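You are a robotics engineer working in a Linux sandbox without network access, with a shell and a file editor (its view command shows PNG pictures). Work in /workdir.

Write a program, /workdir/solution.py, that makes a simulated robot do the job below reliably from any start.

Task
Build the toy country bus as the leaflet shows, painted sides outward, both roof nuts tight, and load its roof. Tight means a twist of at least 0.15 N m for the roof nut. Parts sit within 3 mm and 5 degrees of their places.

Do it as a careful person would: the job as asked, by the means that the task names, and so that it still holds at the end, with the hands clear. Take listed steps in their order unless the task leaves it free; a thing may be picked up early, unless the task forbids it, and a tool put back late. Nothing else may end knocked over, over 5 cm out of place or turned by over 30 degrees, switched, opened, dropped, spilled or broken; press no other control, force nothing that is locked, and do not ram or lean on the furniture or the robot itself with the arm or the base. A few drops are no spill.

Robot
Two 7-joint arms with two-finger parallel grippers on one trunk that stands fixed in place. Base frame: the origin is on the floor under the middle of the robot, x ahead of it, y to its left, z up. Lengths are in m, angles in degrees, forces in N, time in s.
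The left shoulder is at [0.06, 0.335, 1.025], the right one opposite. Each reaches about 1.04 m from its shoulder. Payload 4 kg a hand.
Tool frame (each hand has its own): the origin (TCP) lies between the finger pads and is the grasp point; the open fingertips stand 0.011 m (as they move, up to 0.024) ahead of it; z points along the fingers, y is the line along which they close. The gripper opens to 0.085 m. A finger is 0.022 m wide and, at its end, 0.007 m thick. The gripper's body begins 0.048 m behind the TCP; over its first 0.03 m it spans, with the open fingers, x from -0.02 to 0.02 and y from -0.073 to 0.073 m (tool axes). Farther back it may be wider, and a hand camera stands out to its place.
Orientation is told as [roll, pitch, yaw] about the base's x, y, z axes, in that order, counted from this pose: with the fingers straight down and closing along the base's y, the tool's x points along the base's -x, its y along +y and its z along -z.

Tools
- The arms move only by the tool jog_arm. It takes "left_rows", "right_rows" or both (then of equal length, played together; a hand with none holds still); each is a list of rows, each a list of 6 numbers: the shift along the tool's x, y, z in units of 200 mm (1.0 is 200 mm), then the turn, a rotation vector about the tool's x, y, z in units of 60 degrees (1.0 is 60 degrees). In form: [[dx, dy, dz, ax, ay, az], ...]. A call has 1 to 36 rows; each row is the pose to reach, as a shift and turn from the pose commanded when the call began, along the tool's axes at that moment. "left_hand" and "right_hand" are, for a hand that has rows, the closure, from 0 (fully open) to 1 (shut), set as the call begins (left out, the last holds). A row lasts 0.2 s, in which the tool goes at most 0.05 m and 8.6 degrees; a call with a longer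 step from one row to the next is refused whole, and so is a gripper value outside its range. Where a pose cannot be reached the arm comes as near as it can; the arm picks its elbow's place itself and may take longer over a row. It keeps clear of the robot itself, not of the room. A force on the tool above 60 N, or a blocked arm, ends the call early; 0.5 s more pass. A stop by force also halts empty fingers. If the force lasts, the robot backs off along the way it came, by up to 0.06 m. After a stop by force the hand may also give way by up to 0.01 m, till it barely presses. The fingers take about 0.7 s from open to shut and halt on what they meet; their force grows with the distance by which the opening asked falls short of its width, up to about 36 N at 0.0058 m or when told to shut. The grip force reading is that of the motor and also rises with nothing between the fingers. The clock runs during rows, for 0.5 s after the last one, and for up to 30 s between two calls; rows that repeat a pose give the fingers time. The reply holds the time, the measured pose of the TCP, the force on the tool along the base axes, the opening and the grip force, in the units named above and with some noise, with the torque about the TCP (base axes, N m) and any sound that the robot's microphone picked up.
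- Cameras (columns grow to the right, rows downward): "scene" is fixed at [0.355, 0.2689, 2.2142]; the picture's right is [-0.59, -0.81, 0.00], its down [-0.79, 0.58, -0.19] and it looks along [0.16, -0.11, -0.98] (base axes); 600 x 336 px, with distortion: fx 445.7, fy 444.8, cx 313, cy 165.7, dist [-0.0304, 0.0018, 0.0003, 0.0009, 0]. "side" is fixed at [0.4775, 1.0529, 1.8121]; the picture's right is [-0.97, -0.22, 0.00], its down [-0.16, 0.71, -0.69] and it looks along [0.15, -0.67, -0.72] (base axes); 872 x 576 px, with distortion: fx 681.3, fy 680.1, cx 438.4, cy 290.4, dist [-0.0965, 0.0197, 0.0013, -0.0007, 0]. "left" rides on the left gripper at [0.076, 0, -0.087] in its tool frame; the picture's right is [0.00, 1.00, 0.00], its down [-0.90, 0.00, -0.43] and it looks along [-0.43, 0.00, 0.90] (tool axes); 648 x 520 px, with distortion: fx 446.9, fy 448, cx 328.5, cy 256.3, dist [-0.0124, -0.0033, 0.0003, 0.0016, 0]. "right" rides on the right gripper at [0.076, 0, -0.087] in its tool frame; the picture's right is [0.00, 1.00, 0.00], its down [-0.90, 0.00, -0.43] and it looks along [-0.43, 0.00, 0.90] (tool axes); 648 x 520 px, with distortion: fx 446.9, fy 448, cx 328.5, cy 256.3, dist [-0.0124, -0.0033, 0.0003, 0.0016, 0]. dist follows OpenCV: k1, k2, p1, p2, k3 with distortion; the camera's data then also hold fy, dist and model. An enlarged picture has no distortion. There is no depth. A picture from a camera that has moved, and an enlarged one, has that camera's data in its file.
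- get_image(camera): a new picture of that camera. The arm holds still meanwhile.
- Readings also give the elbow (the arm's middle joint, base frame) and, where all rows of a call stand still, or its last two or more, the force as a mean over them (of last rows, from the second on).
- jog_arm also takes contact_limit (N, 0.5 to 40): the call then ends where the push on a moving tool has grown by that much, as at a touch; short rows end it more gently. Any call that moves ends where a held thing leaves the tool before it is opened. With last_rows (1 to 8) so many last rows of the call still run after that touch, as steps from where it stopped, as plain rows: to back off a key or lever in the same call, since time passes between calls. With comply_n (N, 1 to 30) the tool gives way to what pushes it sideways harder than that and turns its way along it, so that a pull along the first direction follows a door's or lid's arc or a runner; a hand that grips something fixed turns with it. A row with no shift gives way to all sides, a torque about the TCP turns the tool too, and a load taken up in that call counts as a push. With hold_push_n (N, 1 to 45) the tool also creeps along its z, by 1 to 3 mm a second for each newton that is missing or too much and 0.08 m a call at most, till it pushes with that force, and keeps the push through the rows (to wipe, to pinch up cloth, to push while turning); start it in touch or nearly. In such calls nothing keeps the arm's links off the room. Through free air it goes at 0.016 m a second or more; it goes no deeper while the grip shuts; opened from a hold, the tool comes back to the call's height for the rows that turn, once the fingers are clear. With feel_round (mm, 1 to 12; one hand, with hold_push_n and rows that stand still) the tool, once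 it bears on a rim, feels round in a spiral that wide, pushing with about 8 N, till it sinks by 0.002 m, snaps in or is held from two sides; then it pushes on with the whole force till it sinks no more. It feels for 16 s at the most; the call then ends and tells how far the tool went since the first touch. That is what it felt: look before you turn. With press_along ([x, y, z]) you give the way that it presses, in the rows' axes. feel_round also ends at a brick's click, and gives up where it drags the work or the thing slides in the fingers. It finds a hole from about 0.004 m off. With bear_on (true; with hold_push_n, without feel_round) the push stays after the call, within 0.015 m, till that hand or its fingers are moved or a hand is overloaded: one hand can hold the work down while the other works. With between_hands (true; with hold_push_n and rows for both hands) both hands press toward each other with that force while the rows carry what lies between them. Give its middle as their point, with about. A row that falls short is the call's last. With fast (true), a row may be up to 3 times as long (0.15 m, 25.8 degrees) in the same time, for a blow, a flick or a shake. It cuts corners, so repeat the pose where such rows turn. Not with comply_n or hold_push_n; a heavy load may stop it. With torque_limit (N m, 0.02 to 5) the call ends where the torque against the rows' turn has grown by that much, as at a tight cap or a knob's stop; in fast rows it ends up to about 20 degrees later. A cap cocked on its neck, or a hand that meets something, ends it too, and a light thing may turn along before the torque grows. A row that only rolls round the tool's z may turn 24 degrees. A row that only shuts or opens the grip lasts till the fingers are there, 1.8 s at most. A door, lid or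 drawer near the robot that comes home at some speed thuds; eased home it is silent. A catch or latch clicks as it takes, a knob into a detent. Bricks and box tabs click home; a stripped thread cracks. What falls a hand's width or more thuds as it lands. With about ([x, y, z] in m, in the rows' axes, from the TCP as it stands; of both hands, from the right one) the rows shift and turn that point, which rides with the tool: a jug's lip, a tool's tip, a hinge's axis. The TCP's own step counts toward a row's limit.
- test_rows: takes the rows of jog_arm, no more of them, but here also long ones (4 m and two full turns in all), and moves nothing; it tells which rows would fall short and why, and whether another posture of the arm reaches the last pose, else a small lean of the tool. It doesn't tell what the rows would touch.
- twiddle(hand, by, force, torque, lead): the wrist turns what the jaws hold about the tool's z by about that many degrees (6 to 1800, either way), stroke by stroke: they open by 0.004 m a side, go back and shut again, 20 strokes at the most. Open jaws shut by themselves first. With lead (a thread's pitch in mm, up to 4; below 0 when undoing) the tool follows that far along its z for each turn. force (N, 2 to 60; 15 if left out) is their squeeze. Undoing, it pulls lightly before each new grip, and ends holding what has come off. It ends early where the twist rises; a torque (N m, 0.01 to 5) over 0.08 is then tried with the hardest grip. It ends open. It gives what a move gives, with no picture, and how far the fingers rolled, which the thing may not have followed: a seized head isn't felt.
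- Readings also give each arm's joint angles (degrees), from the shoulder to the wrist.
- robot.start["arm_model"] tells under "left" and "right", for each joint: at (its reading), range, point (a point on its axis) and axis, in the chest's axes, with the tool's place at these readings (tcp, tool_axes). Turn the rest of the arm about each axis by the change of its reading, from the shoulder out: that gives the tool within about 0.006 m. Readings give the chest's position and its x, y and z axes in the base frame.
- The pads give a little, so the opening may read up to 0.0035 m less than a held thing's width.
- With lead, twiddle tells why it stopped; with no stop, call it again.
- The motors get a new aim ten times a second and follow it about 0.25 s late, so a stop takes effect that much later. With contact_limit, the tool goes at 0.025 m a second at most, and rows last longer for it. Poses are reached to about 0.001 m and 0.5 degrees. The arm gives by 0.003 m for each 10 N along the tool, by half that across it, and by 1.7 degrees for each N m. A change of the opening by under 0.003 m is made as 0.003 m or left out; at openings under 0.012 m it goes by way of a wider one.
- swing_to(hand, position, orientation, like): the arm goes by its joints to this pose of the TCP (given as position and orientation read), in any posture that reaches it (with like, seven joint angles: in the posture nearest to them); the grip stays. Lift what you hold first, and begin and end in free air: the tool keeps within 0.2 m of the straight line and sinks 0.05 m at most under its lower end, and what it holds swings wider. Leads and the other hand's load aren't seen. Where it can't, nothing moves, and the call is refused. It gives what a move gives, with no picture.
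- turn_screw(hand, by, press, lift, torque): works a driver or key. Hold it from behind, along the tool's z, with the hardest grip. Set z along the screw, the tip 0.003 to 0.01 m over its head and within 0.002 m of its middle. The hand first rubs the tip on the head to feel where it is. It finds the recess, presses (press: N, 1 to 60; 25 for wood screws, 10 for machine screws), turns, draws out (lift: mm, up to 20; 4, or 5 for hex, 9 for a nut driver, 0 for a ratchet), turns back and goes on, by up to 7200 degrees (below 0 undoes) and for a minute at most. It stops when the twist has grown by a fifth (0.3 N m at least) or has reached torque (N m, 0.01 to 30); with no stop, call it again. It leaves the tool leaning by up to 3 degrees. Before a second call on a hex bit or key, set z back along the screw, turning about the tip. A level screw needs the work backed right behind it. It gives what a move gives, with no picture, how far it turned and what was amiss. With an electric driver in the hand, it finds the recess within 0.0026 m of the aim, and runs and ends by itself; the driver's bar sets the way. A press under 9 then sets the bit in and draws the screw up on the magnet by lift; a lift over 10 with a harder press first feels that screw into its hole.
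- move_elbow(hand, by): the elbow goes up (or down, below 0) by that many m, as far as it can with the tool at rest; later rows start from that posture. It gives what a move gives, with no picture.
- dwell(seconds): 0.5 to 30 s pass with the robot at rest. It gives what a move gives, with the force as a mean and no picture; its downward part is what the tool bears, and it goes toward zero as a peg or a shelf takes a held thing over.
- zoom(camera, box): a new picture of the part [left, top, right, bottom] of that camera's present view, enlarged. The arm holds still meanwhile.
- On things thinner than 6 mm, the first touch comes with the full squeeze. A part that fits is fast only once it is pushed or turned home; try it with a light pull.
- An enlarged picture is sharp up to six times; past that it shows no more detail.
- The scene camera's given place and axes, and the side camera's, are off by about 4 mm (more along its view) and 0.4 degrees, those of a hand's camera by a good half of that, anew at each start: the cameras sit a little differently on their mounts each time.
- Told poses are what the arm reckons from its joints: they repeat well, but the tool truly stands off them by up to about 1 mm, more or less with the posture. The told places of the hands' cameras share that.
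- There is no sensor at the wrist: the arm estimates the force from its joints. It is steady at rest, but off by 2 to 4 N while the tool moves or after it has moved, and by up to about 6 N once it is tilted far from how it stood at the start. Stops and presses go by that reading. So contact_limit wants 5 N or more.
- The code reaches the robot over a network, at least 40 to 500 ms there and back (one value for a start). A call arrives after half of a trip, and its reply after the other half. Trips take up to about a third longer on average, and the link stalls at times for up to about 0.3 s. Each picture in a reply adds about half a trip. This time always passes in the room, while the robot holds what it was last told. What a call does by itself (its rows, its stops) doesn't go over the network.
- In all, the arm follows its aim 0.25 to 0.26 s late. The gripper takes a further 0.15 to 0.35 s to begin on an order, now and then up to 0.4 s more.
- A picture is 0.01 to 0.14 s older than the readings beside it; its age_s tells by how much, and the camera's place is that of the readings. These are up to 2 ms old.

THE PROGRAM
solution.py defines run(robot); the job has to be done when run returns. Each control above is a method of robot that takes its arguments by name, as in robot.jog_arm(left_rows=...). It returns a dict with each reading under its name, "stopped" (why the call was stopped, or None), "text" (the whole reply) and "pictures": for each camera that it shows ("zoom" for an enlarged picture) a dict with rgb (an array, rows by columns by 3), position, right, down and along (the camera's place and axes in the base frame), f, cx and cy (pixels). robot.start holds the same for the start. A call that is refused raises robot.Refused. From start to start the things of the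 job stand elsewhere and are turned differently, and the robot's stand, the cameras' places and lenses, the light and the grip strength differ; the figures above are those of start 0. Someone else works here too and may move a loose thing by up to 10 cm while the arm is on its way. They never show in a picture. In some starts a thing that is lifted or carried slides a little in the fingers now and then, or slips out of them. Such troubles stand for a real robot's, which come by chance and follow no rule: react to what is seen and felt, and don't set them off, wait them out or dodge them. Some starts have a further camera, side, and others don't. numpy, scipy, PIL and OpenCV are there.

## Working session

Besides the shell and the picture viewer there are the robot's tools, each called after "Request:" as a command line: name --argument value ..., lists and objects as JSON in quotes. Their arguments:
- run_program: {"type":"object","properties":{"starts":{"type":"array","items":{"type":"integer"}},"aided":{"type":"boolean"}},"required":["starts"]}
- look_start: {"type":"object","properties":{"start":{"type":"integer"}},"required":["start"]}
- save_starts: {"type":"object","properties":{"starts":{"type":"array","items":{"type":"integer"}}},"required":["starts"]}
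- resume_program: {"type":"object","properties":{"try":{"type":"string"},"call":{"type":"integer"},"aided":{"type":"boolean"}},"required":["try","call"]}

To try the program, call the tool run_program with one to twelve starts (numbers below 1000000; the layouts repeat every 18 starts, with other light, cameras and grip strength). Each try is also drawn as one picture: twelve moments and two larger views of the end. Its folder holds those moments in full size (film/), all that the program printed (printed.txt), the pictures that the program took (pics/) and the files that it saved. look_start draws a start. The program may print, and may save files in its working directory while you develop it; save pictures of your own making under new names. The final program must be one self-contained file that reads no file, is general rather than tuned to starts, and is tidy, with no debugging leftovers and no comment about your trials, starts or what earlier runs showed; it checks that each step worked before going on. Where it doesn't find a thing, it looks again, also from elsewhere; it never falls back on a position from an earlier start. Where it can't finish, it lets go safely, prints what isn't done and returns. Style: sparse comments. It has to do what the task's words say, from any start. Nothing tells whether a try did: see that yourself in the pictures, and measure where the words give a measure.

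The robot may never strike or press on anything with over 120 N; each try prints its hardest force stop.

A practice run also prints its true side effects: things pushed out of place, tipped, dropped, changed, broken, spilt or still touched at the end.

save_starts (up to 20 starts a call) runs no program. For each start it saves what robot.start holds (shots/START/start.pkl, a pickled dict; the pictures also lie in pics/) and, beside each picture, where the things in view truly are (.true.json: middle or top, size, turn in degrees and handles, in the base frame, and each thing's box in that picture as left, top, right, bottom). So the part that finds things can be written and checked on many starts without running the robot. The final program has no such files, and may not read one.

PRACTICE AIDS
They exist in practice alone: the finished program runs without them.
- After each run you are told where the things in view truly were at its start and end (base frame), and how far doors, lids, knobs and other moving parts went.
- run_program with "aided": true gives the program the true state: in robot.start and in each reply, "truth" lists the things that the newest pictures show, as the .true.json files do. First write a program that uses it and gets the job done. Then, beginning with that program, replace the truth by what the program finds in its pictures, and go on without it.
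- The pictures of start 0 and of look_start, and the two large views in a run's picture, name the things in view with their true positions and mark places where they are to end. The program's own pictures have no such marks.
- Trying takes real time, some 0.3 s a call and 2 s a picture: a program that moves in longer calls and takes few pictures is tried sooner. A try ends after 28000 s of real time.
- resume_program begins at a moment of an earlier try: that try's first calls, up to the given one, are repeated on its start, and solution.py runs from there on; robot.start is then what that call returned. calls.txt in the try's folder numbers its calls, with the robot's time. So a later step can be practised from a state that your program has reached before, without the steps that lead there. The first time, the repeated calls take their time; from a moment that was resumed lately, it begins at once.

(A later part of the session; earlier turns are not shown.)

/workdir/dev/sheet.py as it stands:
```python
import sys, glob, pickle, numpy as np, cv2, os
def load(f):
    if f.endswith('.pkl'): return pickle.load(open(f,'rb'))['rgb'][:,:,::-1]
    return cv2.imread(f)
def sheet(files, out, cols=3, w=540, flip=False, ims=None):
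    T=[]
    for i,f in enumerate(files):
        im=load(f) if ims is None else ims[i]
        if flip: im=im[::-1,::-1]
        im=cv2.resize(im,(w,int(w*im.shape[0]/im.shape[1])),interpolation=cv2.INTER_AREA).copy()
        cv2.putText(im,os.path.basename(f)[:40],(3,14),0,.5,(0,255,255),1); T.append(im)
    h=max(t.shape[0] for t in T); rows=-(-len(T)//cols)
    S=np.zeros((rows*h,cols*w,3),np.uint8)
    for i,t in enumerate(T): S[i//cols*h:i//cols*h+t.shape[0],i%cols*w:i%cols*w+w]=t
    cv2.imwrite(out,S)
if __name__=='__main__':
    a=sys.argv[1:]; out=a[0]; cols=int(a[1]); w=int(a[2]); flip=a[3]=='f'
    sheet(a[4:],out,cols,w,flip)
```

View /workdir/v/a.png

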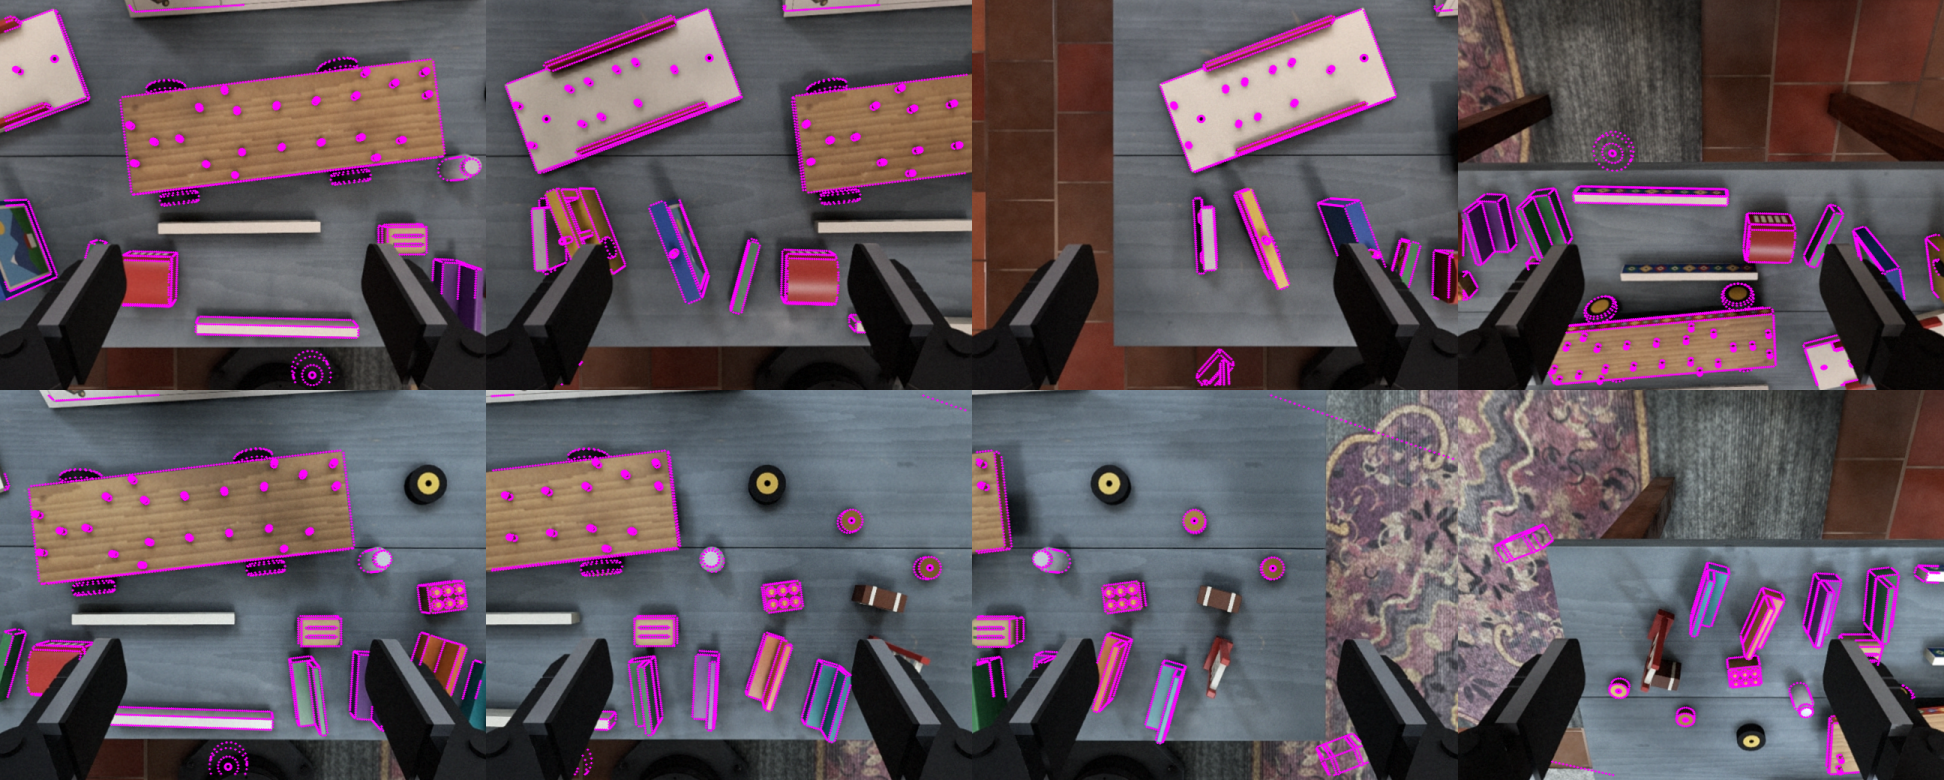

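```bash
cd /workdir; ls; ls src dev; cat dev/build.sh; cat src/p0_head.py src/p1_shapes.py src/p2_models.py
```

```text
__pycache__
dev
pics
runs
shots
solution.py
src
start0
v
dev:
base.py
build.sh
bundle.py
calib.py
e1.py
e2.py
e3.py
e4.py
e5.py
e6.py
e7.py
grect.py
lib.py
mosaic.py
ortho.py
rect.py
sheet.py
t1.py
t2.py
t3.py
t4.py
t5.py

src:
p0_head.py
p1_shapes.py
p2_models.py
p3_fit.py
p4_arm.py
p5_find.py
#!/bin/bash
# usage: build.sh [extra files]  -> solution.py
cd /workdir; cat src/p[0-9]*.py "$@" > solution.py; python3 -m py_compile solution.py && wc -l solution.py
"""Builds the toy country bus: finds the parts with the hand cameras, fits them in the
leaflet's order, tightens the roof nuts and loads the roof."""
import functools
import itertools

import cv2
import numpy as np
from scipy.optimize import least_squares
from scipy.spatial import ConvexHull
from scipy.spatial.transform import Rotation

MM = 1e-3
UP = np.array([0.0, 0.0, 1.0])
HANDS = ('left', 'right')


# ---------------------------------------------------------------- frames

def unit(v):
    v = np.asarray(v, float)
    return v / np.maximum(np.linalg.norm(v, axis=-1, keepdims=True), 1e-12)


def frame(position=(0, 0, 0), axes=None):
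    T = np.eye(4)
    T[:3, 3] = position
    if axes is not None:
        T[:3, :3] = axes
    return T


def turn(axis, degrees):
    return frame(axes=Rotation.from_euler(axis, degrees, degrees=True).as_matrix())


def upright(x, y, z, yaw):
    return frame((x, y, z)) @ turn('z', yaw)


def raised(T, height):
    return frame(height * UP) @ T


def inv(T):
    return frame(-T[:3, :3].T @ T[:3, 3], T[:3, :3].T)


def apply(T, points):
    return np.asarray(points) @ T[:3, :3].T + T[:3, 3]


def twist(step):
    return frame(step[:3], Rotation.from_rotvec(step[3:]).as_matrix())


def untwist(T):
    return np.r_[T[:3, 3], Rotation.from_matrix(T[:3, :3]).as_rotvec()]


def gap(A, B):
    """Distance (m) and angle (degrees) between two poses."""
    step = untwist(inv(A) @ B)
    return np.linalg.norm(step[:3]), np.degrees(np.linalg.norm(step[3:]))


def yaw_of(T):
    return np.degrees(np.arctan2(T[1, 0], T[0, 0]))


def wrap(degrees):
    return (degrees + 180) % 360 - 180


def spread(mm, degrees):
    return np.r_[np.ones(3) * mm * MM, np.radians(np.ones(3) * degrees)]


# ---------------------------------------------------------------- shapes (given in mm)

class Solid:
    """A convex piece. A decal is a flat patch of paint that faces one way."""

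    def __init__(self, points, paint=None, bevel=0.0, decal=None):
        self.points = points = np.array(points, float) * MM
        self.paint, self.bevel, self.decal = paint, bevel * MM, decal
        self.hull = hull = ConvexHull(points)
        self.planes, face = np.unique(hull.equations.round(6) + 0.0, axis=0, return_inverse=True)
        self.edges = [(*points[np.delete(corners, k)], self.planes[face[i], :3], self.planes[face[j], :3])
                      for i, corners in enumerate(hull.simplices)
                      for k, j in enumerate(hull.neighbors[i]) if face[i] < face[j]]
        self.middle = (points.min(0) + points.max(0)) / 2
        self.radius = np.linalg.norm(points - self.middle, axis=1).max()

    def holds(self, points):
        return (points @ self.planes[:, :3].T + self.planes[:, 3]).max(1) < 0

    def scatter(self, spacing):
        """Points strewn over the surface, with their normals."""
        chance = np.random.default_rng(1)
        corners = self.points[self.hull.simplices]
        area = np.linalg.norm(np.cross(corners[:, 1] - corners[:, 0], corners[:, 2] - corners[:, 0]), axis=1) / 2
        face = np.searchsorted(area.cumsum(), np.arange(0.5 * spacing ** 2, area.sum(), spacing ** 2))
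        shares = chance.dirichlet((1, 1, 1), len(face))
        return np.einsum('ij,ijk->ik', shares, corners[face]), self.hull.equations[face, :3]


def box(x, y, z, paint=None, bevel=0.0, decal=None):
    x, y, z = [(-s, s) if np.isscalar(s) else s for s in (x, y, z)]
    return Solid(list(itertools.product(x, y, z)), paint, bevel, decal)


def lathe(centre, profile, paint=None, axis=2, sides=16, decal=None):
    """A body turned about an axis, from (place along the axis, radius) pairs."""
    angles = np.arange(sides) * 2 * np.pi / sides
    rings = [np.insert(np.c_[np.cos(angles), np.sin(angles)] * r + centre, axis, h, axis=1) for h, r in profile]
    return Solid(np.vstack(rings), paint, decal=decal)


def disc(centre, z, radius, paint):
    return lathe(centre, [(z, radius), (z + 0.05, radius)], paint, sides=20, decal=(0, 0, 1))


def peg(x, y, z):
    return lathe((x, y), [(z, 3), (z + 7.5, 3), (z + 9, 1.6)], 'peg', sides=12)


def stud(z):
    return lathe((0, 0), [(z, 2.95), (z + 13, 2.95), (z + 14, 2.0)], 'brass', sides=12)


class Shape:
    """Solids in a part's own frame: x to the bus's rear, z up, origin between its holes."""

    def __init__(self, solids, spacing=2.5):
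        self.solids = solids
        self.body = [s for s in solids if s.decal is None]
        self.points = np.vstack([s.points for s in self.body])
        self.middle = (self.points.min(0) + self.points.max(0)) / 2
        self.radius = np.linalg.norm(self.points - self.middle, axis=1).max()
        rows = []
        for owner, solid in enumerate(self.body + [s for s in solids if s.decal is not None]):
            for a, b, n1, n2 in solid.edges:
                length = np.linalg.norm(b - a)
                if solid.decal is not None:
                    if max(n1 @ solid.decal, n2 @ solid.decal) < 0.99:
                        continue
                    n1 = n2 = np.array(solid.decal, float)
                count = max(1, int(length / (spacing * MM)) - 1)
                inset = solid.bevel * (n1 + n2) / (1 + n1 @ n2)
                smooth = solid.decal is None and n1 @ n2 > 0.85
                for k in range(count):
                    rows.append(np.r_[a + (b - a) * (k + 1) / (count + 1) - inset, unit(b - a), n1, n2,
                                      solid.bevel, smooth, min(1.0, length / (spacing * MM)), owner])
        self.edge = np.array(rows)

    def skin(self):
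        """Points on the outer surface, their normals and their paints."""
        spacing = np.sqrt(ConvexHull(self.points).area / 900)
        points, normals, paints = [], [], []
        for solid in self.solids:
            p, n = solid.scatter(spacing)
            bare = ~np.any([other.holds(p + 0.025 * MM * n) for other in self.solids], axis=0)
            points, normals, paints = points + [p[bare]], normals + [n[bare]], paints + [solid.paint] * bare.sum()
        return np.vstack(points), np.vstack(normals), np.array(paints)

    def outline(self, eye):
        """Points, directions and weights of the edges that face an eye given in this frame."""
        centre, along, n1, n2 = np.split(self.edge[:, :12], 4, axis=1)
        bevel, smooth, weight, owner = self.edge[:, 12:].T
        ray = unit(eye - centre)
        face1, face2 = (ray * n1).sum(1), (ray * n2).sum(1)
        rim = (face1 > 0) != (face2 > 0)
        crease = (face1 > 0) & (face2 > 0) & (smooth == 0)
        outward = unit(np.cross(along, ray))
        outward *= np.sign((outward * (n1 + n2)).sum(1))[:, None]
        points = centre + bevel[:, None] * np.where(rim[:, None], outward, unit(n1 + n2))
        keep = (rim | crease) & (np.abs((along * ray).sum(1)) < 0.97)
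        keep[keep] = ~hidden(self.body, points[keep], eye, -0.15 * MM, owner[keep])
        self.owner = owner[keep]
        return points[keep], along[keep], (weight * np.where(crease & (bevel > 0), 0.3, 1.0))[keep]


def hidden(solids, points, eye, margin, owner=-1):
    """Which points have one of the solids between them and the eye."""
    ray = eye - points
    reach = unit(ray)
    blocked = np.zeros(len(points), bool)
    for k, solid in enumerate(solids):
        offset = solid.middle - points
        miss = (offset ** 2).sum(1) - np.maximum((offset * reach).sum(1), 0) ** 2
        near = np.flatnonzero((miss < (solid.radius + 2 * abs(margin)) ** 2) & ~blocked & (owner != k))
        if len(near):
            room = margin - solid.planes[:, 3] - points[near] @ solid.planes[:, :3].T
            rate = ray[near] @ solid.planes[:, :3].T
            t = room / np.where(np.abs(rate) < 1e-12, 1e-12, rate)
            enter = np.where(rate <= -1e-12, t, 0).max(1)
            leave = np.where(rate > -1e-12, t, 1).min(1)
            blocked[near] = enter < leave
    return blocked


SEAT_X = dict(green=-45.5, orange=-3.5, purple=38.5, teal=80.5)
SCREEN_X, TAIL_X, BOARD_X, BOARD_Y = -84.5, 122.5, 19.0, 45.0
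DECK = 50 * MM
DECK_PEGS = ([(-159, -20), (-159, 20), (-136, 0), (-109, 0), (155.7, 14), (155.7, 38)]
             + [(x, y) for x in (SCREEN_X, TAIL_X) for y in (-30, 30)]
             + [(x, y) for x in SEAT_X.values() for y in (-22, 22)]
             + [(BOARD_X + x, y) for x in (-74.8, 74.8) for y in (-BOARD_Y, BOARD_Y)])
ROOF_PEGS = [(-122, -25), (-122, 25), (-58, 22), (-34, 22), (-58, -22), (-34, -22),
             (2, 24), (26, 24), (12, -22), (66, 0)]
ROOF_HOLES = (-97.5, 109.5)


def seat(paint):
    return Shape([box(13, 37, (0, 20), paint), box((5, 13), 37, (20, 49.5), paint, 2.0)])


def make_shapes():
    arch = [(28, 28), (24.2, 34.5), (14, 39.3), (0, 41)]
    shapes = {
        'chassis': Shape(
            [box((-167.5, 168.5), 52, (-11.5, 0), 'wood'), box((-160, 150), 35, (-30, -12), 'black')]
            + [lathe((x, -28), [(s * 55.5, 19.5), (s * 58, 22), (s * 66, 22), (s * 68, 19.5)], 'black', axis=1, sides=24)
               for x in (-123, 74.5) for s in (-1, 1)]
            + [peg(x, y, 0) for x, y in DECK_PEGS], spacing=3.0),
        'bonnet': Shape([box(28, 28, (0, 28), 'red'), Solid([(x, s * y, z) for x in (-27.7, 27.7) for s in (-1, 1) for y, z in arch], 'red')]),
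        'grille': Shape([box(7, 34, (0, 42), 'grey'), box((-17, -7), 45, (0.5, 10), 'black', 1.5)]
                        + [lathe((y, 28), [(-10, 5), (-7, 7)], 'yellow', axis=0) for y in (-22, 22)]),
        'windscreen': Shape(
            [box(8, 50, (0, 44), 'yellow'), box(6, 50, (78, 88), 'yellow', 1.0), stud(88),
             lathe((-22, 32), [(8, 12), (12, 12)], 'black', axis=0)]
            + [box(5, y, (44, 78), 'yellow', 1.0) for y in ((-50, -40), (40, 50))] + [box(4.5, 3, (44, 78), 'yellow', 1.0)]),
        'tailboard': Shape([box(8, 50, (0, 88), 'blue'), stud(88),
                            box((8, 8.05), 44, (8, 80), 'not blue', decal=(1, 0, 0))]),
        'board': Shape([box(93.5, 6, (0, 22), 'cream'),
                        box(92, (-6.05, -6), (1, 21), 'not cream', decal=(0, -1, 0))]),
        'roof': Shape(
            [box(129.5, 56, (0, 9), 'cream')] + [box((-73, 87), y, (9, 23), 'red', 1.0) for y in ((-56, -51), (51, 56))]
            + [peg(x, y, 9) for x, y in ROOF_PEGS] + [disc((x, 0), 9, 3.75, 'black') for x in ROOF_HOLES], spacing=3.0),
        'nut': Shape([lathe((0, 0), [(0, 13), (11, 13)], 'brass', sides=24), disc((0, 0), 11, 3, 'black')]),
        'ladder': Shape([box(11, 20, (0, 14), 'red')]
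                        + [box(4, y, (14, 104), 'red', 1.0) for y in ((-19, -13), (13, 19))]
                        + [box(3, 13, (z - 2.5, z + 2.5), 'cream', 1.0) for z in (30, 52, 74, 96)]),
        'crest': Shape([box(6, 42, (0, 22), 'green'),
                        box((-6.05, -6), 40, (2, 20), 'not green', decal=(-1, 0, 0))]),
        'wheel': Shape([lathe((0, 0), [(0, 22), (14, 22)], 'black', sides=24),
                        disc((0, 0), 14, 12, 'yellow'), disc((0, 0), 14.05, 3.5, 'black')]),
        'churn': Shape([lathe((0, 0), [(0, 13), (28, 13), (36, 8)], 'grey'),
                        lathe((0, 0), [(36, 9), (42, 9)], 'grey')]),
        'suitcase': Shape([box(24, 10, (0, 30), 'brown', 0.5)]
                          + [box(x, 10.3, (2, 30.3), 'cream') for x in ((-16, -12), (12, 16))]),
        'oranges': Shape([box(21, 16, (0, 22), 'peg')]
                         + [lathe((x, y), [(22, 6.2), (25, 5.4), (27.3, 3.1), (28.2, 0.5)], 'orange', sides=8)
                            for x in (-13, 0, 13) for y in (-7.2, 7.2)]),
        'sack': Shape([box(21, 14, (0, 13), 'tan'), box(24, 17, (12.5, 30.5), 'tan', 7.5)]
                      + [box(17, y, (31, 31.05), 'green', decal=(0, 0, 1)) for y in ((-6.5, -3.5), (3.5, 6.5))]),
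        'leaflet': Shape([Solid([(x, y, z) for x in (-210, 210) for y, z in ((0, 0), (0, 5), (148, 262), (151, 260))], 'paper'),
                          box(210, (5, 190), (0, 3), 'paper')], spacing=6.0),
    }
    shapes.update({f'{paint} seat': seat(paint) for paint in SEAT_X})
    return shapes


SHAPES = make_shapes()
```

```bash
cd /workdir; cat src/p3_fit.py src/p4_arm.py
```

```text
# ---------------------------------------------------------------- pictures and edge fitting

class View:
    """A picture, freed of distortion, with its camera's pose and the things that may block it."""

    def __init__(self, picture, mount=np.eye(4)):
        self.rgb = picture['rgb']
        self.K = np.array([[picture['f'], 0, picture['cx']],
                           [0, picture.get('fy', picture['f']), picture['cy']], [0, 0, 1.0]])
        if 'dist' in picture:
            self.rgb = cv2.undistort(self.rgb, self.K, np.array(picture['dist'], float))
        axes = Rotation.from_matrix(np.c_[picture['right'], picture['down'], picture['along']])
        self.told = frame(picture['position'], axes.as_matrix())
        self.pose = self.told @ mount
        self.size = np.array(self.rgb.shape[1::-1])
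        self.tone = np.log(self.rgb.astype(np.float32) + 40)
        self.blockers = []

    @property
    def eye(self):
        return self.pose[:3, 3]

    def project(self, points):
        local = apply(inv(self.pose), points)
        return (local / np.maximum(local[..., 2:], 1e-3)) @ self.K[:2].T

    def cast(self, pixel, z):
        """Where a pixel's ray meets the level z."""
        ray = self.pose[:3, :3] @ np.linalg.solve(self.K, np.r_[pixel, 1])
        return self.eye + ray * (z - self.eye[2]) / min(ray[2], -1e-3)

    def sees(self, points, others=()):
        pixels = self.project(points)
        seen = ((pixels > 6) & (pixels < self.size - 7)).all(1)
        for shape, T in [*self.blockers, *others]:
            back = inv(T)
            seen[seen] = ~hidden(shape.body, apply(back, points[seen]), apply(back, self.eye), 0.0)
        return seen


class Profiles:
    """Edge strength across a shape's outline in one view, and how the outline moves with the pose."""

    def __init__(self, view, shape, T, basis, sigma, others):
        points, along, weight = shape.outline(apply(inv(T), view.eye))
        points, along = apply(T, points), along @ T[:3, :3].T
        seen = view.sees(points, others)
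        points, along, self.weight = points[seen], along[seen], weight[seen]
        self.points, self.count = points, len(points)
        if not self.count:
            return
        pixels = view.project(points)
        tangent = unit(view.project(points + 1e-4 * along) - pixels)
        normal = tangent @ np.array([[0, 1.0], [-1.0, 0]])
        shift = np.stack([((view.project(points + 1e-5 * axis) - pixels) * normal).sum(1) / 1e-5
                          for axis in basis[:3, :3].T], 1)
        self.J = np.c_[shift, np.cross(apply(inv(basis), points), shift)]
        self.doubt = np.median(np.linalg.norm(self.J * sigma, axis=1))
        self.step = max(0.5, self.doubt / 6)
        self.offsets = np.arange(-30, 31) * self.step
        tone = cv2.GaussianBlur(view.tone, (0, 0), max(0.7, self.step))
        lines = 0
        for slide in (-1.5, 0, 1.5):
            grid = (pixels + slide * tangent)[:, None] + self.offsets[None, :, None] * normal[:, None]
            lines = lines + cv2.remap(tone, grid.astype(np.float32), None, cv2.INTER_LINEAR,
                                      borderMode=cv2.BORDER_REPLICATE) / 3
        slope = np.linalg.norm(np.gradient(lines, axis=1), axis=2) / self.step * max(1.0, self.step)
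        strength = slope ** 2 / (slope ** 2 + 0.04 ** 2)
        left, mid, right = slope[:, :-2], slope[:, 1:-1], slope[:, 2:]
        peak = (mid > left) & (mid >= right)
        self.peaks = np.pad(np.where(peak, strength[:, 1:-1], 0), ((0, 0), (1, 1)))
        bend = np.minimum(left - 2 * mid + right, -1e-9)
        self.places = self.offsets + np.pad(np.where(peak, (left - right) / (2 * bend), 0), ((0, 0), (1, 1))) * self.step

    def score(self, steps):
        blurred = cv2.GaussianBlur(self.peaks.astype(np.float32), (13, 1), 1.6)
        index = np.clip(np.rint(steps @ self.J.T / self.step).astype(int) + 30, 0, 60)
        return np.minimum(blurred, 0.25)[np.arange(self.count), index] @ self.weight

    def pull(self, step, width):
        """For each sample, the offset to the edges near it and the trust in that."""
        miss = self.places - (self.J @ step)[:, None]
        share = self.peaks * np.exp(-0.5 * (miss / (width * self.step)) ** 2)
        total = share.sum(1)
        return (share * miss).sum(1) / np.maximum(total, 1e-9), total / (total + 0.15)


def fit(shape, T, views, sigma, others=(), axes=None):
    """Moves the pose T until the shape's edges lie on those in the views.

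    sigma is the doubt in T along and about the axes (the base's if left out).
    Returns the pose and the share of the outline that found an edge."""
    chance = np.random.default_rng(0)
    basis = frame(apply(T, shape.middle), axes)
    total, quality = np.zeros(6), 0.0
    for scale in (1.0, 0.35, 0.1, 0.0):
        now = basis @ twist(total) @ inv(basis) @ T
        centre = basis @ frame(total[:3])
        sets = [Profiles(view, shape, now, centre, sigma * scale, others) for view in views]
        sets = [s for s in sets if s.count > 4]
        if not sets:
            return T, 0.0
        step = np.zeros(6)
        if max(s.doubt for s in sets) > 0.8:
            steps = chance.normal(size=(2500, 6)) * sigma * scale
            steps[0] = 0
            step = steps[np.argmax(sum(s.score(steps) for s in sets))]
        for width in (3.0, 2.5, 2.0, 1.5, 1.5, 1.5):
            H, g = np.diag(sigma ** -2.0), -(total + step) / sigma ** 2
            for s in sets:
                miss, trust = s.pull(step, width)
                w = trust * s.weight / (2.5 * s.step) ** 2
                H, g = H + s.J.T @ (s.J * w[:, None]), g + s.J.T @ (w * miss)
            step = step + np.linalg.solve(H, g)
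        quality = sum(s.pull(step, 2.0)[1] @ s.weight for s in sets) / sum(s.weight.sum() for s in sets) / 0.87
        total = np.r_[total[:3] + step[:3], untwist(twist(step) @ twist(total))[3:]]
    return basis @ twist(total) @ inv(basis) @ T, quality


# ---------------------------------------------------------------- the arms

DOWN = np.diag([-1.0, 1.0, -1.0, 1.0])
CAMERA = frame(np.array([75.8, 0, -86.75]) * MM) @ turn('y', -25.48) @ turn('z', 90)
WIDE = 85 * MM
UPPER_ARM, FOREARM, WRIST = 0.4208, 0.3143, 0.3095


class Trouble(Exception):
    """A step that did not work out."""


def tool_pose(position, yaw, lean=(0, 0)):
    """The hand pointing down, rolled by yaw, then tipped by a level rotation vector (degrees)."""
    return twist(np.r_[position, np.radians(lean), 0]) @ turn('z', yaw) @ DOWN


def fingertip(width):
    """How far the fingertips stand ahead of the TCP at this opening."""
    return np.sqrt((57.15 * MM) ** 2 - (width / 2 - 5 * MM) ** 2) - 32.5 * MM


def pads(width):
    half, tip = width / 2 / MM, fingertip(width) / MM
    profile = [(10.85, tip - 37.1), (10.85, tip - 4), (10.3, tip - 2), (8.85, tip - 0.55), (6.85, tip)]
    return [Solid([(s * x, side * (half + y), z) for x, z in profile for s in (-1, 1) for y in layer])
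            for side in (-1, 1) for layer in ((0, 1.5), (1.5, 6.7))]


@functools.lru_cache(None)
def gripper(millimetres):
    """The hand's solids in the tool frame at an opening."""
    h, t = millimetres / 2, fingertip(millimetres * MM) / MM
    links = [(7.5, [(h + 6, t - 6), (h + 13.5, t - 15), (h + 13.5, t - 38), (h + 6, t - 38)]),
             (14.5, [(h + 6, t - 36), (h + 15, t - 33), (h + 33, t - 41), (h + 33, t - 56), (h + 3, t - 50)]),
             (15.0, [(h + 34, t - 42), (h + 20, t - 50), (45, -96), (68, -96), (max(66, h + 34), -68)]),
             (19.5, [(h + 2, t - 38), (h + 15, t - 38), (h + 15, t - 52), (22, -90), (4, -90), (h + 1, t - 48)])]
    fingers = [Solid([(s * x, side * y, z) for y, z in profile for s in (-1, 1)])
               for x, profile in links for side in (-1, 1)]
    camera = Solid([(x, y, z) for x, z in ((58, -93), (88, -80), (104, -110), (85, -140), (30, -140)) for y in (-19, 19)])
    return Shape(pads(millimetres * MM) + fingers + [
        box(22, 40, (-100, -47)), lathe((0, 0), [(-140, 41), (-76, 41)]), box((-58, -28), 19, (-126, -81)), camera,
        lathe((0, 0), [(-360, 50), (-140, 50)]), box((0, 90), 48, (-200, -133))], spacing=1000)


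class Arm:
    def __init__(self, robot, hand):
        self.robot, self.hand = robot, hand
        self.side = 1 if hand == 'left' else -1
        self.shoulder = np.array(robot.start['chest position']) + robot.start['arm_model'][hand]['point'][1]
        self.note(robot.start)
        self.aim, self.readings = self.pose, 1
        self.mount = np.eye(4)
        self.held, self.grasp = None, None

    def note(self, reply):
        turned = Rotation.from_euler('xyz', reply[f'{self.hand}_orientation'], degrees=True)
        self.pose = frame(reply[f'{self.hand}_position'], turned.as_matrix()) @ DOWN
        self.width = reply[f'{self.hand}_gripper_width']
        self.roll = reply[f'{self.hand}_joint angles'][6]
        self.force = np.array(reply[f'{self.hand}_ft_force'])

    def attitude(self, T):
        """The yaw and lean that tool_pose takes, with the yaw within the last joint's travel."""
        axis = np.cross(-UP, T[:3, 2])
        lean = unit(axis) * np.arctan2(np.linalg.norm(axis), -T[2, 2])
        middle = 180 + self.bearing(T) - (self.side * self.roll if T is self.aim else 0)
        yaw = yaw_of(twist(np.r_[0, 0, 0, -lean]) @ T @ DOWN)
        return middle + wrap(yaw - middle), np.degrees(lean[:2])

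    def bearing(self, T):
        x, y, _ = T[:3, 3] - WRIST * T[:3, 2] - self.shoulder
        return np.degrees(np.arctan2(y, x))

    def slack(self, T):
        """How far the pose lies within this arm's reach (m); below zero it is out of reach."""
        reach = T[:3, 3] - WRIST * T[:3, 2] - self.shoulder
        distance = np.linalg.norm(reach)
        slack = UPPER_ARM + FOREARM - 6 * MM - distance
        if slack < 0:
            return slack
        ahead = reach / distance
        along = (UPPER_ARM ** 2 - FOREARM ** 2 + distance ** 2) / (2 * distance)
        elbow = along * ahead + np.sqrt(max(UPPER_ARM ** 2 - along ** 2, 0)) * unit(UP - ahead[2] * ahead)
        bend = np.degrees(np.arccos(np.clip(unit(reach - elbow) @ T[:3, 2], -1, 1)))
        roll = abs(self.attitude(T)[0] - 180 - self.bearing(T))
        return min(slack, (110 - bend) * 3 * MM, (135 - roll) * 3 * MM, distance - 0.33)

    def line(self, start, goal, step=45 * MM):
        """Poses from one to the other in steps that a row can take."""
        (yaw0, lean0), (yaw1, lean1) = self.attitude(start), self.attitude(goal)
        swing = np.hypot(yaw1 - yaw0, np.linalg.norm(lean1 - lean0))
        shift = goal[:3, 3] - start[:3, 3]
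        count = int(max(np.linalg.norm(shift) / step, swing / 7.5)) + 1
        return [tool_pose(start[:3, 3] + s * shift, yaw0 + s * (yaw1 - yaw0), lean0 + s * (lean1 - lean0))
                for s in np.arange(1, count + 1) / count]

    def follow(self, poses, opening=None, **options):
        """Runs through the poses. Returns why it ended early, or None."""
        if opening is not None:
            options[f'{self.hand}_hand'] = float(np.clip(1 - opening / WIDE, 0, 1))
        count = next((k for k, T in enumerate(poses) if k == 36 or (k and gap(self.aim, T)[1] > 165)), len(poses))
        rows = [(untwist(inv(self.aim) @ T) / np.repeat([0.2, np.pi / 3], 3)).tolist() for T in poses[:count]]
        reply = self.robot.jog_arm(**{f'{self.hand}_rows': rows}, **options)
        self.note(reply)
        stopped = reply['stopped'] or ('out of reach' if 'out of reach' in reply['text'] else None)
        if stopped:
            self.aim, self.readings = self.pose, 0
            return stopped
        self.aim = poses[count - 1]
        return self.follow(poses[count:], **options) if count < len(poses) else None

    def glide(self, goal, opening=None, step=45 * MM, **options):
        return self.follow(self.line(self.aim, goal, step), opening, **options)

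    def settle(self):
        """In free air, draws the reckoned command toward the readings; a stop leaves it unsure."""
        self.readings += 1
        self.aim = self.aim @ twist(untwist(inv(self.aim) @ self.pose) * max(0.15, 1 / (self.readings + 0.3)))

    def jaws(self, opening):
        self.follow([self.aim], opening)
        return self.width

    def picture(self):
        return self.robot.get_image(camera=self.hand)['pictures'][self.hand]

    def view(self, picture):
        """The picture as a view that knows where this hand was."""
        view = View(picture, self.mount)
        view.tool = view.told @ inv(CAMERA)
        view.blockers = [(Shape(gripper(round(self.width / MM)).body[:12], spacing=1000), view.tool)]
        return view

    def calibrate(self, pictures):
        """Finds how the camera sits on its mount from where the open fingers show."""
        views = [View(picture) for picture in pictures]
        for view in views:
            view.pose = CAMERA
        shift, _ = fit(Shape(pads(85.3 * MM), spacing=1.5), np.eye(4), views, spread(1.9, 0.2))
        self.mount = inv(CAMERA) @ inv(shift) @ CAMERA
```

```bash
cd /workdir; cat src/p5_find.py dev/lib.py dev/t5.py dev/e7.py
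```

```text
# ---------------------------------------------------------------- finding things by colour and outline

# Hue, saturation and log brightness, in a picture balanced so that the table top reads TABLE_TONE,
# then the spreads of saturation, hue (as a distance in the colour plane) and brightness.
TABLE_TONE = np.array([0.84, 0.93, 1.0])
PAINTS = dict(
    table=(210, 0.16, -0.05, 0.05, 0.025, 0.3), red=(0, 0.6, 0.1, 0.15, 0.06, 0.5),
    orange=(22, 0.55, 0.3, 0.13, 0.05, 0.4), yellow=(44, 0.58, 0.2, 0.13, 0.05, 0.45),
    brass=(42, 0.58, 0.1, 0.13, 0.05, 0.5), wood=(31, 0.42, 0.35, 0.08, 0.04, 0.25),
    peg=(28, 0.5, -0.2, 0.13, 0.05, 0.5), tan=(42, 0.34, 0.25, 0.11, 0.05, 0.4),
    brown=(12, 0.4, -0.4, 0.15, 0.05, 0.5), green=(138, 0.38, -0.1, 0.13, 0.08, 0.55),
    teal=(185, 0.5, 0.0, 0.14, 0.05, 0.5), blue=(222, 0.55, 0.0, 0.14, 0.05, 0.55),
    purple=(272, 0.42, -0.05, 0.14, 0.06, 0.55), cream=(40, 0.06, 0.6, 0.06, 0.03, 0.3),
    paper=(40, 0.06, 0.45, 0.06, 0.03, 0.3), grey=(220, 0.05, 0.35, 0.05, 0.03, 0.3),
    black=(0, 0.0, -1.6, 0.2, 0.15, 0.5))
WORK_X, WORK_Y = (0.5, 1.1), (-0.5, 0.65)


def silhouette(view, shape, T, grow=0):
    mask = np.zeros(view.rgb.shape[:2], np.uint8)
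    for solid in shape.body:
        pixels = np.clip(view.project(apply(T, solid.points)), -4000, 4000)
        cv2.fillConvexPoly(mask, cv2.convexHull(np.rint(pixels).astype(np.int32)), 1)
    return cv2.dilate(mask, np.ones((2 * grow + 1,) * 2, np.uint8)) > 0


class Colours:
    """How much each pixel of a view speaks for a paint rather than for the table or anything else."""

    def __init__(self, view, level):
        self.view = view
        self.open = ~np.any([silhouette(view, shape, T, 3) for shape, T in view.blockers], axis=0)
        rgb = cv2.GaussianBlur(view.rgb.astype(np.float32), (0, 0), 0.8) + 4
        places = np.array(list(itertools.product(np.arange(0.54, 0.95, 0.008), np.arange(-0.44, 0.6, 0.008), [level])))
        index, usable = self.index(places)
        tones = np.log(rgb.reshape(-1, 3)[index[usable]])
        tones = np.c_[tones - tones.mean(1, keepdims=True), tones.mean(1) / 8]
        mode = max(tones[::20], key=lambda tone: (np.linalg.norm(tones - tone, axis=1) < 0.03).sum())
        mode = tones[np.linalg.norm(tones - mode, axis=1) < 0.04].mean(0)
        rgb *= TABLE_TONE / np.exp(mode[:3] + 8 * mode[3])
        value = rgb.max(2)
        self.chroma = (rgb @ np.exp(2j * np.pi * np.arange(3) / 3) / value).astype(np.complex64)
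        self.value = np.log(value)
        self.rest = np.logaddexp(self.density('table') - 0.7, -2.0)
        self.maps = {}

    def density(self, paint):
        hue, saturation, value, *widths = PAINTS[paint]
        off = self.chroma * np.exp(-1j * np.radians(hue)) - saturation
        far = sum((d / w) ** 2 for d, w in zip((off.real, off.imag, self.value - value), widths))
        return -0.5 * far - np.log(15.7 * np.prod(widths))

    def evidence(self, paint):
        if paint not in self.maps:
            if paint.startswith('not '):
                odds = np.minimum(-self.evidence(paint[4:]), -self.evidence('table'))
            else:
                odds = np.tanh((self.density(paint) - (0 if paint == 'table' else self.rest)).ravel() / 2)
            self.maps[paint] = odds.astype(np.float32)
        return self.maps[paint]

    def index(self, points):
        """Each point's pixel, and whether that shows anything not yet accounted for."""
        pixels = np.rint(self.view.project(points)).astype(int)
        inside = ((pixels >= 0) & (pixels < self.view.size)).all(-1)
        index = np.where(inside, pixels[..., 1] * self.view.size[0] + pixels[..., 0], 0)
        return index, inside & self.open.ravel()[index]


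def colour_score(sights, shape, rotation, places, count=None):
    """How well the paints agree with the views, for a shape turned so and put at each of the places."""
    points, normals, paints = shape.skin
    total, weight = np.zeros(len(places)), np.zeros(len(places))
    for sight in sights:
        eye = (sight.view.eye - places.mean(0)) @ rotation
        facing = (unit(eye - points) * normals).sum(1)
        keep = np.flatnonzero(facing > 0.1)
        if count:
            keep = keep[::max(1, len(keep) // count)]
        else:
            keep = keep[~hidden(shape.body, points[keep], eye, -0.1 * MM)]
        index, usable = sight.index(places[:, None] + points[keep] @ rotation.T)
        share = usable * facing[keep] / facing[keep].sum()
        for paint in set(paints[keep]):
            columns = paints[keep] == paint
            total += (sight.evidence(paint)[index[:, columns]] * share[:, columns]).sum(1)
        weight += share.sum(1)
    return total / (weight + 0.25)


def suspects(sights, shape, rest, count):
    """The places on the table where the shape's chief paint shows most."""
    points, normals, paints = shape.skin
    top = (normals @ rest[2, :3]) > 0.5
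    paint = max(set(paints[top]), key=list(paints[top]).count)
    step = 4 * MM
    height = np.median(apply(rest, points[top])[:, 2])
    grid = np.stack(np.meshgrid(np.arange(*WORK_X, step), np.arange(*WORK_Y, step), [height], indexing='ij'), -1)[:, :, 0]
    total, weight = 0, 0.3
    for sight in sights:
        index, usable = sight.index(grid)
        total, weight = total + usable * (sight.evidence(paint)[index] + 1), weight + usable
    heat = cv2.GaussianBlur(total / weight, (0, 0), 0.35 * shape.radius / step)
    for _ in range(count):
        best = np.unravel_index(heat.argmax(), heat.shape)
        if heat[best] < 0.08:
            return
        yield grid[best][:2]
        heat[np.linalg.norm(grid - grid[best], axis=2) < 0.8 * shape.radius] = 0


def search(sights, shape, rest, others, yaws):
    """The likely poses of a shape that lies on the table as rest has it, best first, with their merit."""
    rest = frame(-apply(rest, shape.middle) * (1, 1, 0)) @ rest
    step = max(2 * MM, shape.radius / 18)
    offsets = np.array(list(itertools.product(np.arange(-5, 6) * step, np.arange(-5, 6) * step, [0])))
    guesses = []
    for place in suspects(sights, shape, rest, 5):
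        places = rest[:3, 3] * UP + np.r_[place, 0] + offsets
        near = [s for s in sights if s.index(places)[1].any()]
        tries = []
        for yaw in yaws:
            T = turn('z', yaw) @ rest
            scores = colour_score(near, shape, T[:3, :3], places + T[:3, 3] * (1, 1, 0), 70)
            tries.append((scores.max(), yaw, frame((places[scores.argmax()]) * (1, 1, 0)) @ T, near))
        best = max(tries, key=lambda t: t[0])
        guesses += [best] + sorted((t for t in tries if abs(wrap(t[1] - best[1])) > 135), key=lambda t: -t[0])[:1]
    found = []
    for score, _, T, near in sorted(guesses, key=lambda g: -g[0])[:6]:
        if score > 0:
            views = [s.view for s in near]
            doubt = np.r_[1.5 * step, 1.5 * step, 1 * MM, np.radians([0.2, 0.2, 6])]
            T, _ = fit(shape, T, views, doubt, others)
            T, quality = fit(shape, T, views, doubt / 3, others)
            found.append((quality + colour_score(near, shape, T[:3, :3], T[None, :3, 3])[0], quality, T))
    return sorted(found, key=lambda f: -f[0])
import glob, pickle, json, os, sys, time
for _f in sorted(glob.glob('/workdir/src/p[0-9]*.py')):
    exec(compile(open(_f).read(), _f, 'exec'))
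sys.path.insert(0,'/workdir/dev')
from sheet import sheet
def pk(f): return pickle.load(open(f,'rb'))
def loadpic(f):
    d=json.load(open(f[:-4]+'.json')); d={k:(np.array(v) if isinstance(v,list) else v) for k,v in d.items()}
    d['rgb']=cv2.imread(f)[:,:,::-1].copy(); return d
def overlay(view, items, scale=1.0, crop=None, others=()):
    im=cv2.resize(view.rgb[:,:,::-1],None,fx=scale,fy=scale,interpolation=cv2.INTER_CUBIC).copy(); allp=[]
    for shape,T in items:
        p,a,w=shape.outline(apply(inv(T),view.eye)); P=apply(T,p); P=P[view.sees(P,[o for o in others if o[1] is not T])]
        if len(P)==0: continue
        uv=(view.project(P)+0.5)*scale-0.5; allp.append(uv)
        for u,v in uv: cv2.circle(im,(int(u*16),int(v*16)),16,(255,0,255),-1,cv2.LINE_AA,4)
    if crop and allp:
        uv=np.vstack(allp); c=(uv.min(0)+uv.max(0))/2; h=max(uv.max(0)-uv.min(0))/2+crop
        M=np.array([[1,0,h-c[0]],[0,1,h-c[1]]]); im=cv2.warpAffine(im,M,(int(2*h),int(2*h)))
    return im
def tool(s,h): return frame(s[h+'_position'],Rotation.from_euler('xyz',s[h+'_orientation'],degrees=True).as_matrix()@np.diag([-1,1,-1]))
NAMES={'bus chassis':'chassis','radiator grille':'grille','bus bonnet':'bonnet','windscreen frame':'windscreen','bus tailboard':'tailboard','green bus seat':'green seat','orange bus seat':'orange seat','purple bus seat':'purple seat','teal bus seat':'teal seat','bus side board':'board','bus roof':'roof','roof crest':'crest','bus ladder':'ladder','toy coffee sack':'sack','toy orange load':'oranges'}
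def truth_of(i):
    out=[]
    for t in json.load(open(f'/workdir/shots/{i%18}/pics/000_scene.true.json'))['things']:
        n=NAMES[t['name']]; sh=SHAPES[n]; T=upright(*t['centre'][:2],0.74,t['yaw'])@frame((-sh.middle[0],-sh.middle[1],-sh.points[:,2].min())); out.append((n,T))
    return out
class FakeRobot:
    def __init__(s,i): s.start=pk(f'/workdir/shots/{i}/start.pkl')
def survey_views(i,run='010',with_start=True):
    r=FakeRobot(i); arms={h:Arm(r,h) for h in HANDS}; rec=pk(f'/workdir/runs/{run}_start{i}/survey.pkl'); views=[]
    for h,a in arms.items():
        pics=[p for hh,p,_ in rec if hh==h]+([r.start['pictures'][h]] if with_start else []); a.calibrate(pics); views+=[a.view(p) for p in pics]
    return views,arms
from lib import *
ORDER=['chassis','roof','leaflet','tailboard','windscreen','bonnet','green seat','orange seat','purple seat','teal seat','board','board','crest','ladder','grille','sack','oranges','suitcase','wheel','nut','nut','churn']
def run(i,show=False):
    views,arms=survey_views(i); tr=truth_of(i); t0=time.time(); sights=[Colours(v,0.74) for v in views]; known=[]; out=[]
    for n in ORDER:
        sh=SHAPES[n]; rest=frame((0,0,0.74-sh.points[:,2].min()))
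        yaws=[0] if n in('wheel','nut','churn') else range(-120,-59,5) if n=='leaflet' else range(0,360,10)
        f=search(sights,sh,rest,known,yaws)
        if not f: print(i,n,'NONE'); continue
        m,q,T=f[0]; e=min([(np.linalg.norm((T-U)[:2,3])*1e3,wrap(yaw_of(T)-yaw_of(U))) for k,U in tr if k==n] or [(0,0)])
        far=[g[0] for g in f[1:] if np.linalg.norm((apply(g[2],sh.middle)-apply(T,sh.middle)))>0.015]; flip=[g[0] for g in f[1:] if np.linalg.norm((apply(g[2],sh.middle)-apply(T,sh.middle)))<=0.015 and gap(g[2],T)[1]>90]
        out.append(f"{n} m{m:.2f} q{q:.2f} e{e[0]:.0f}/{e[1]:.0f} far{max(far,default=0):.2f} flip{max(flip,default=0):.2f}")
        known.append((sh,T))
        for s in sights: s.open&=~silhouette(s.view,sh,T,1)
    print(i,round(time.time()-t0,1),' | '.join(out))
    if show: sheet(['']*8,'/workdir/v/a.png',4,486,ims=[overlay(v,known,others=known) for v in views])
    return views,known,sights
if __name__=='__main__':
    for i in sys.argv[1:]: run(int(i),True)


import pickle
def run(robot):
    arms={h:Arm(robot,h) for h in HANDS}; rec=[]
    def over(x,y,z,tilt=0):
        T=tool_pose((0,0,0),180,(0,-25.5-tilt)); return frame(np.array([x,y,z])-apply(T,CAMERA[:3,3]))@T
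    for h,ys in (('left',(0.1,0.3,0.5)),('right',(0.0,-0.17,-0.34))):
        a=arms[h]
        for y in ys:
            T=over(0.71,y,1.15); r=a.glide(T); a.settle()
            rec.append((h,a.picture(),a.pose)); print(h,y,r,round(a.slack(T),3),gap(T,a.pose))
        a.glide(tool_pose((0.42,0.55*a.side,1.03),180,(0,-15)))
    pickle.dump(rec,open('survey.pkl','wb'))
```

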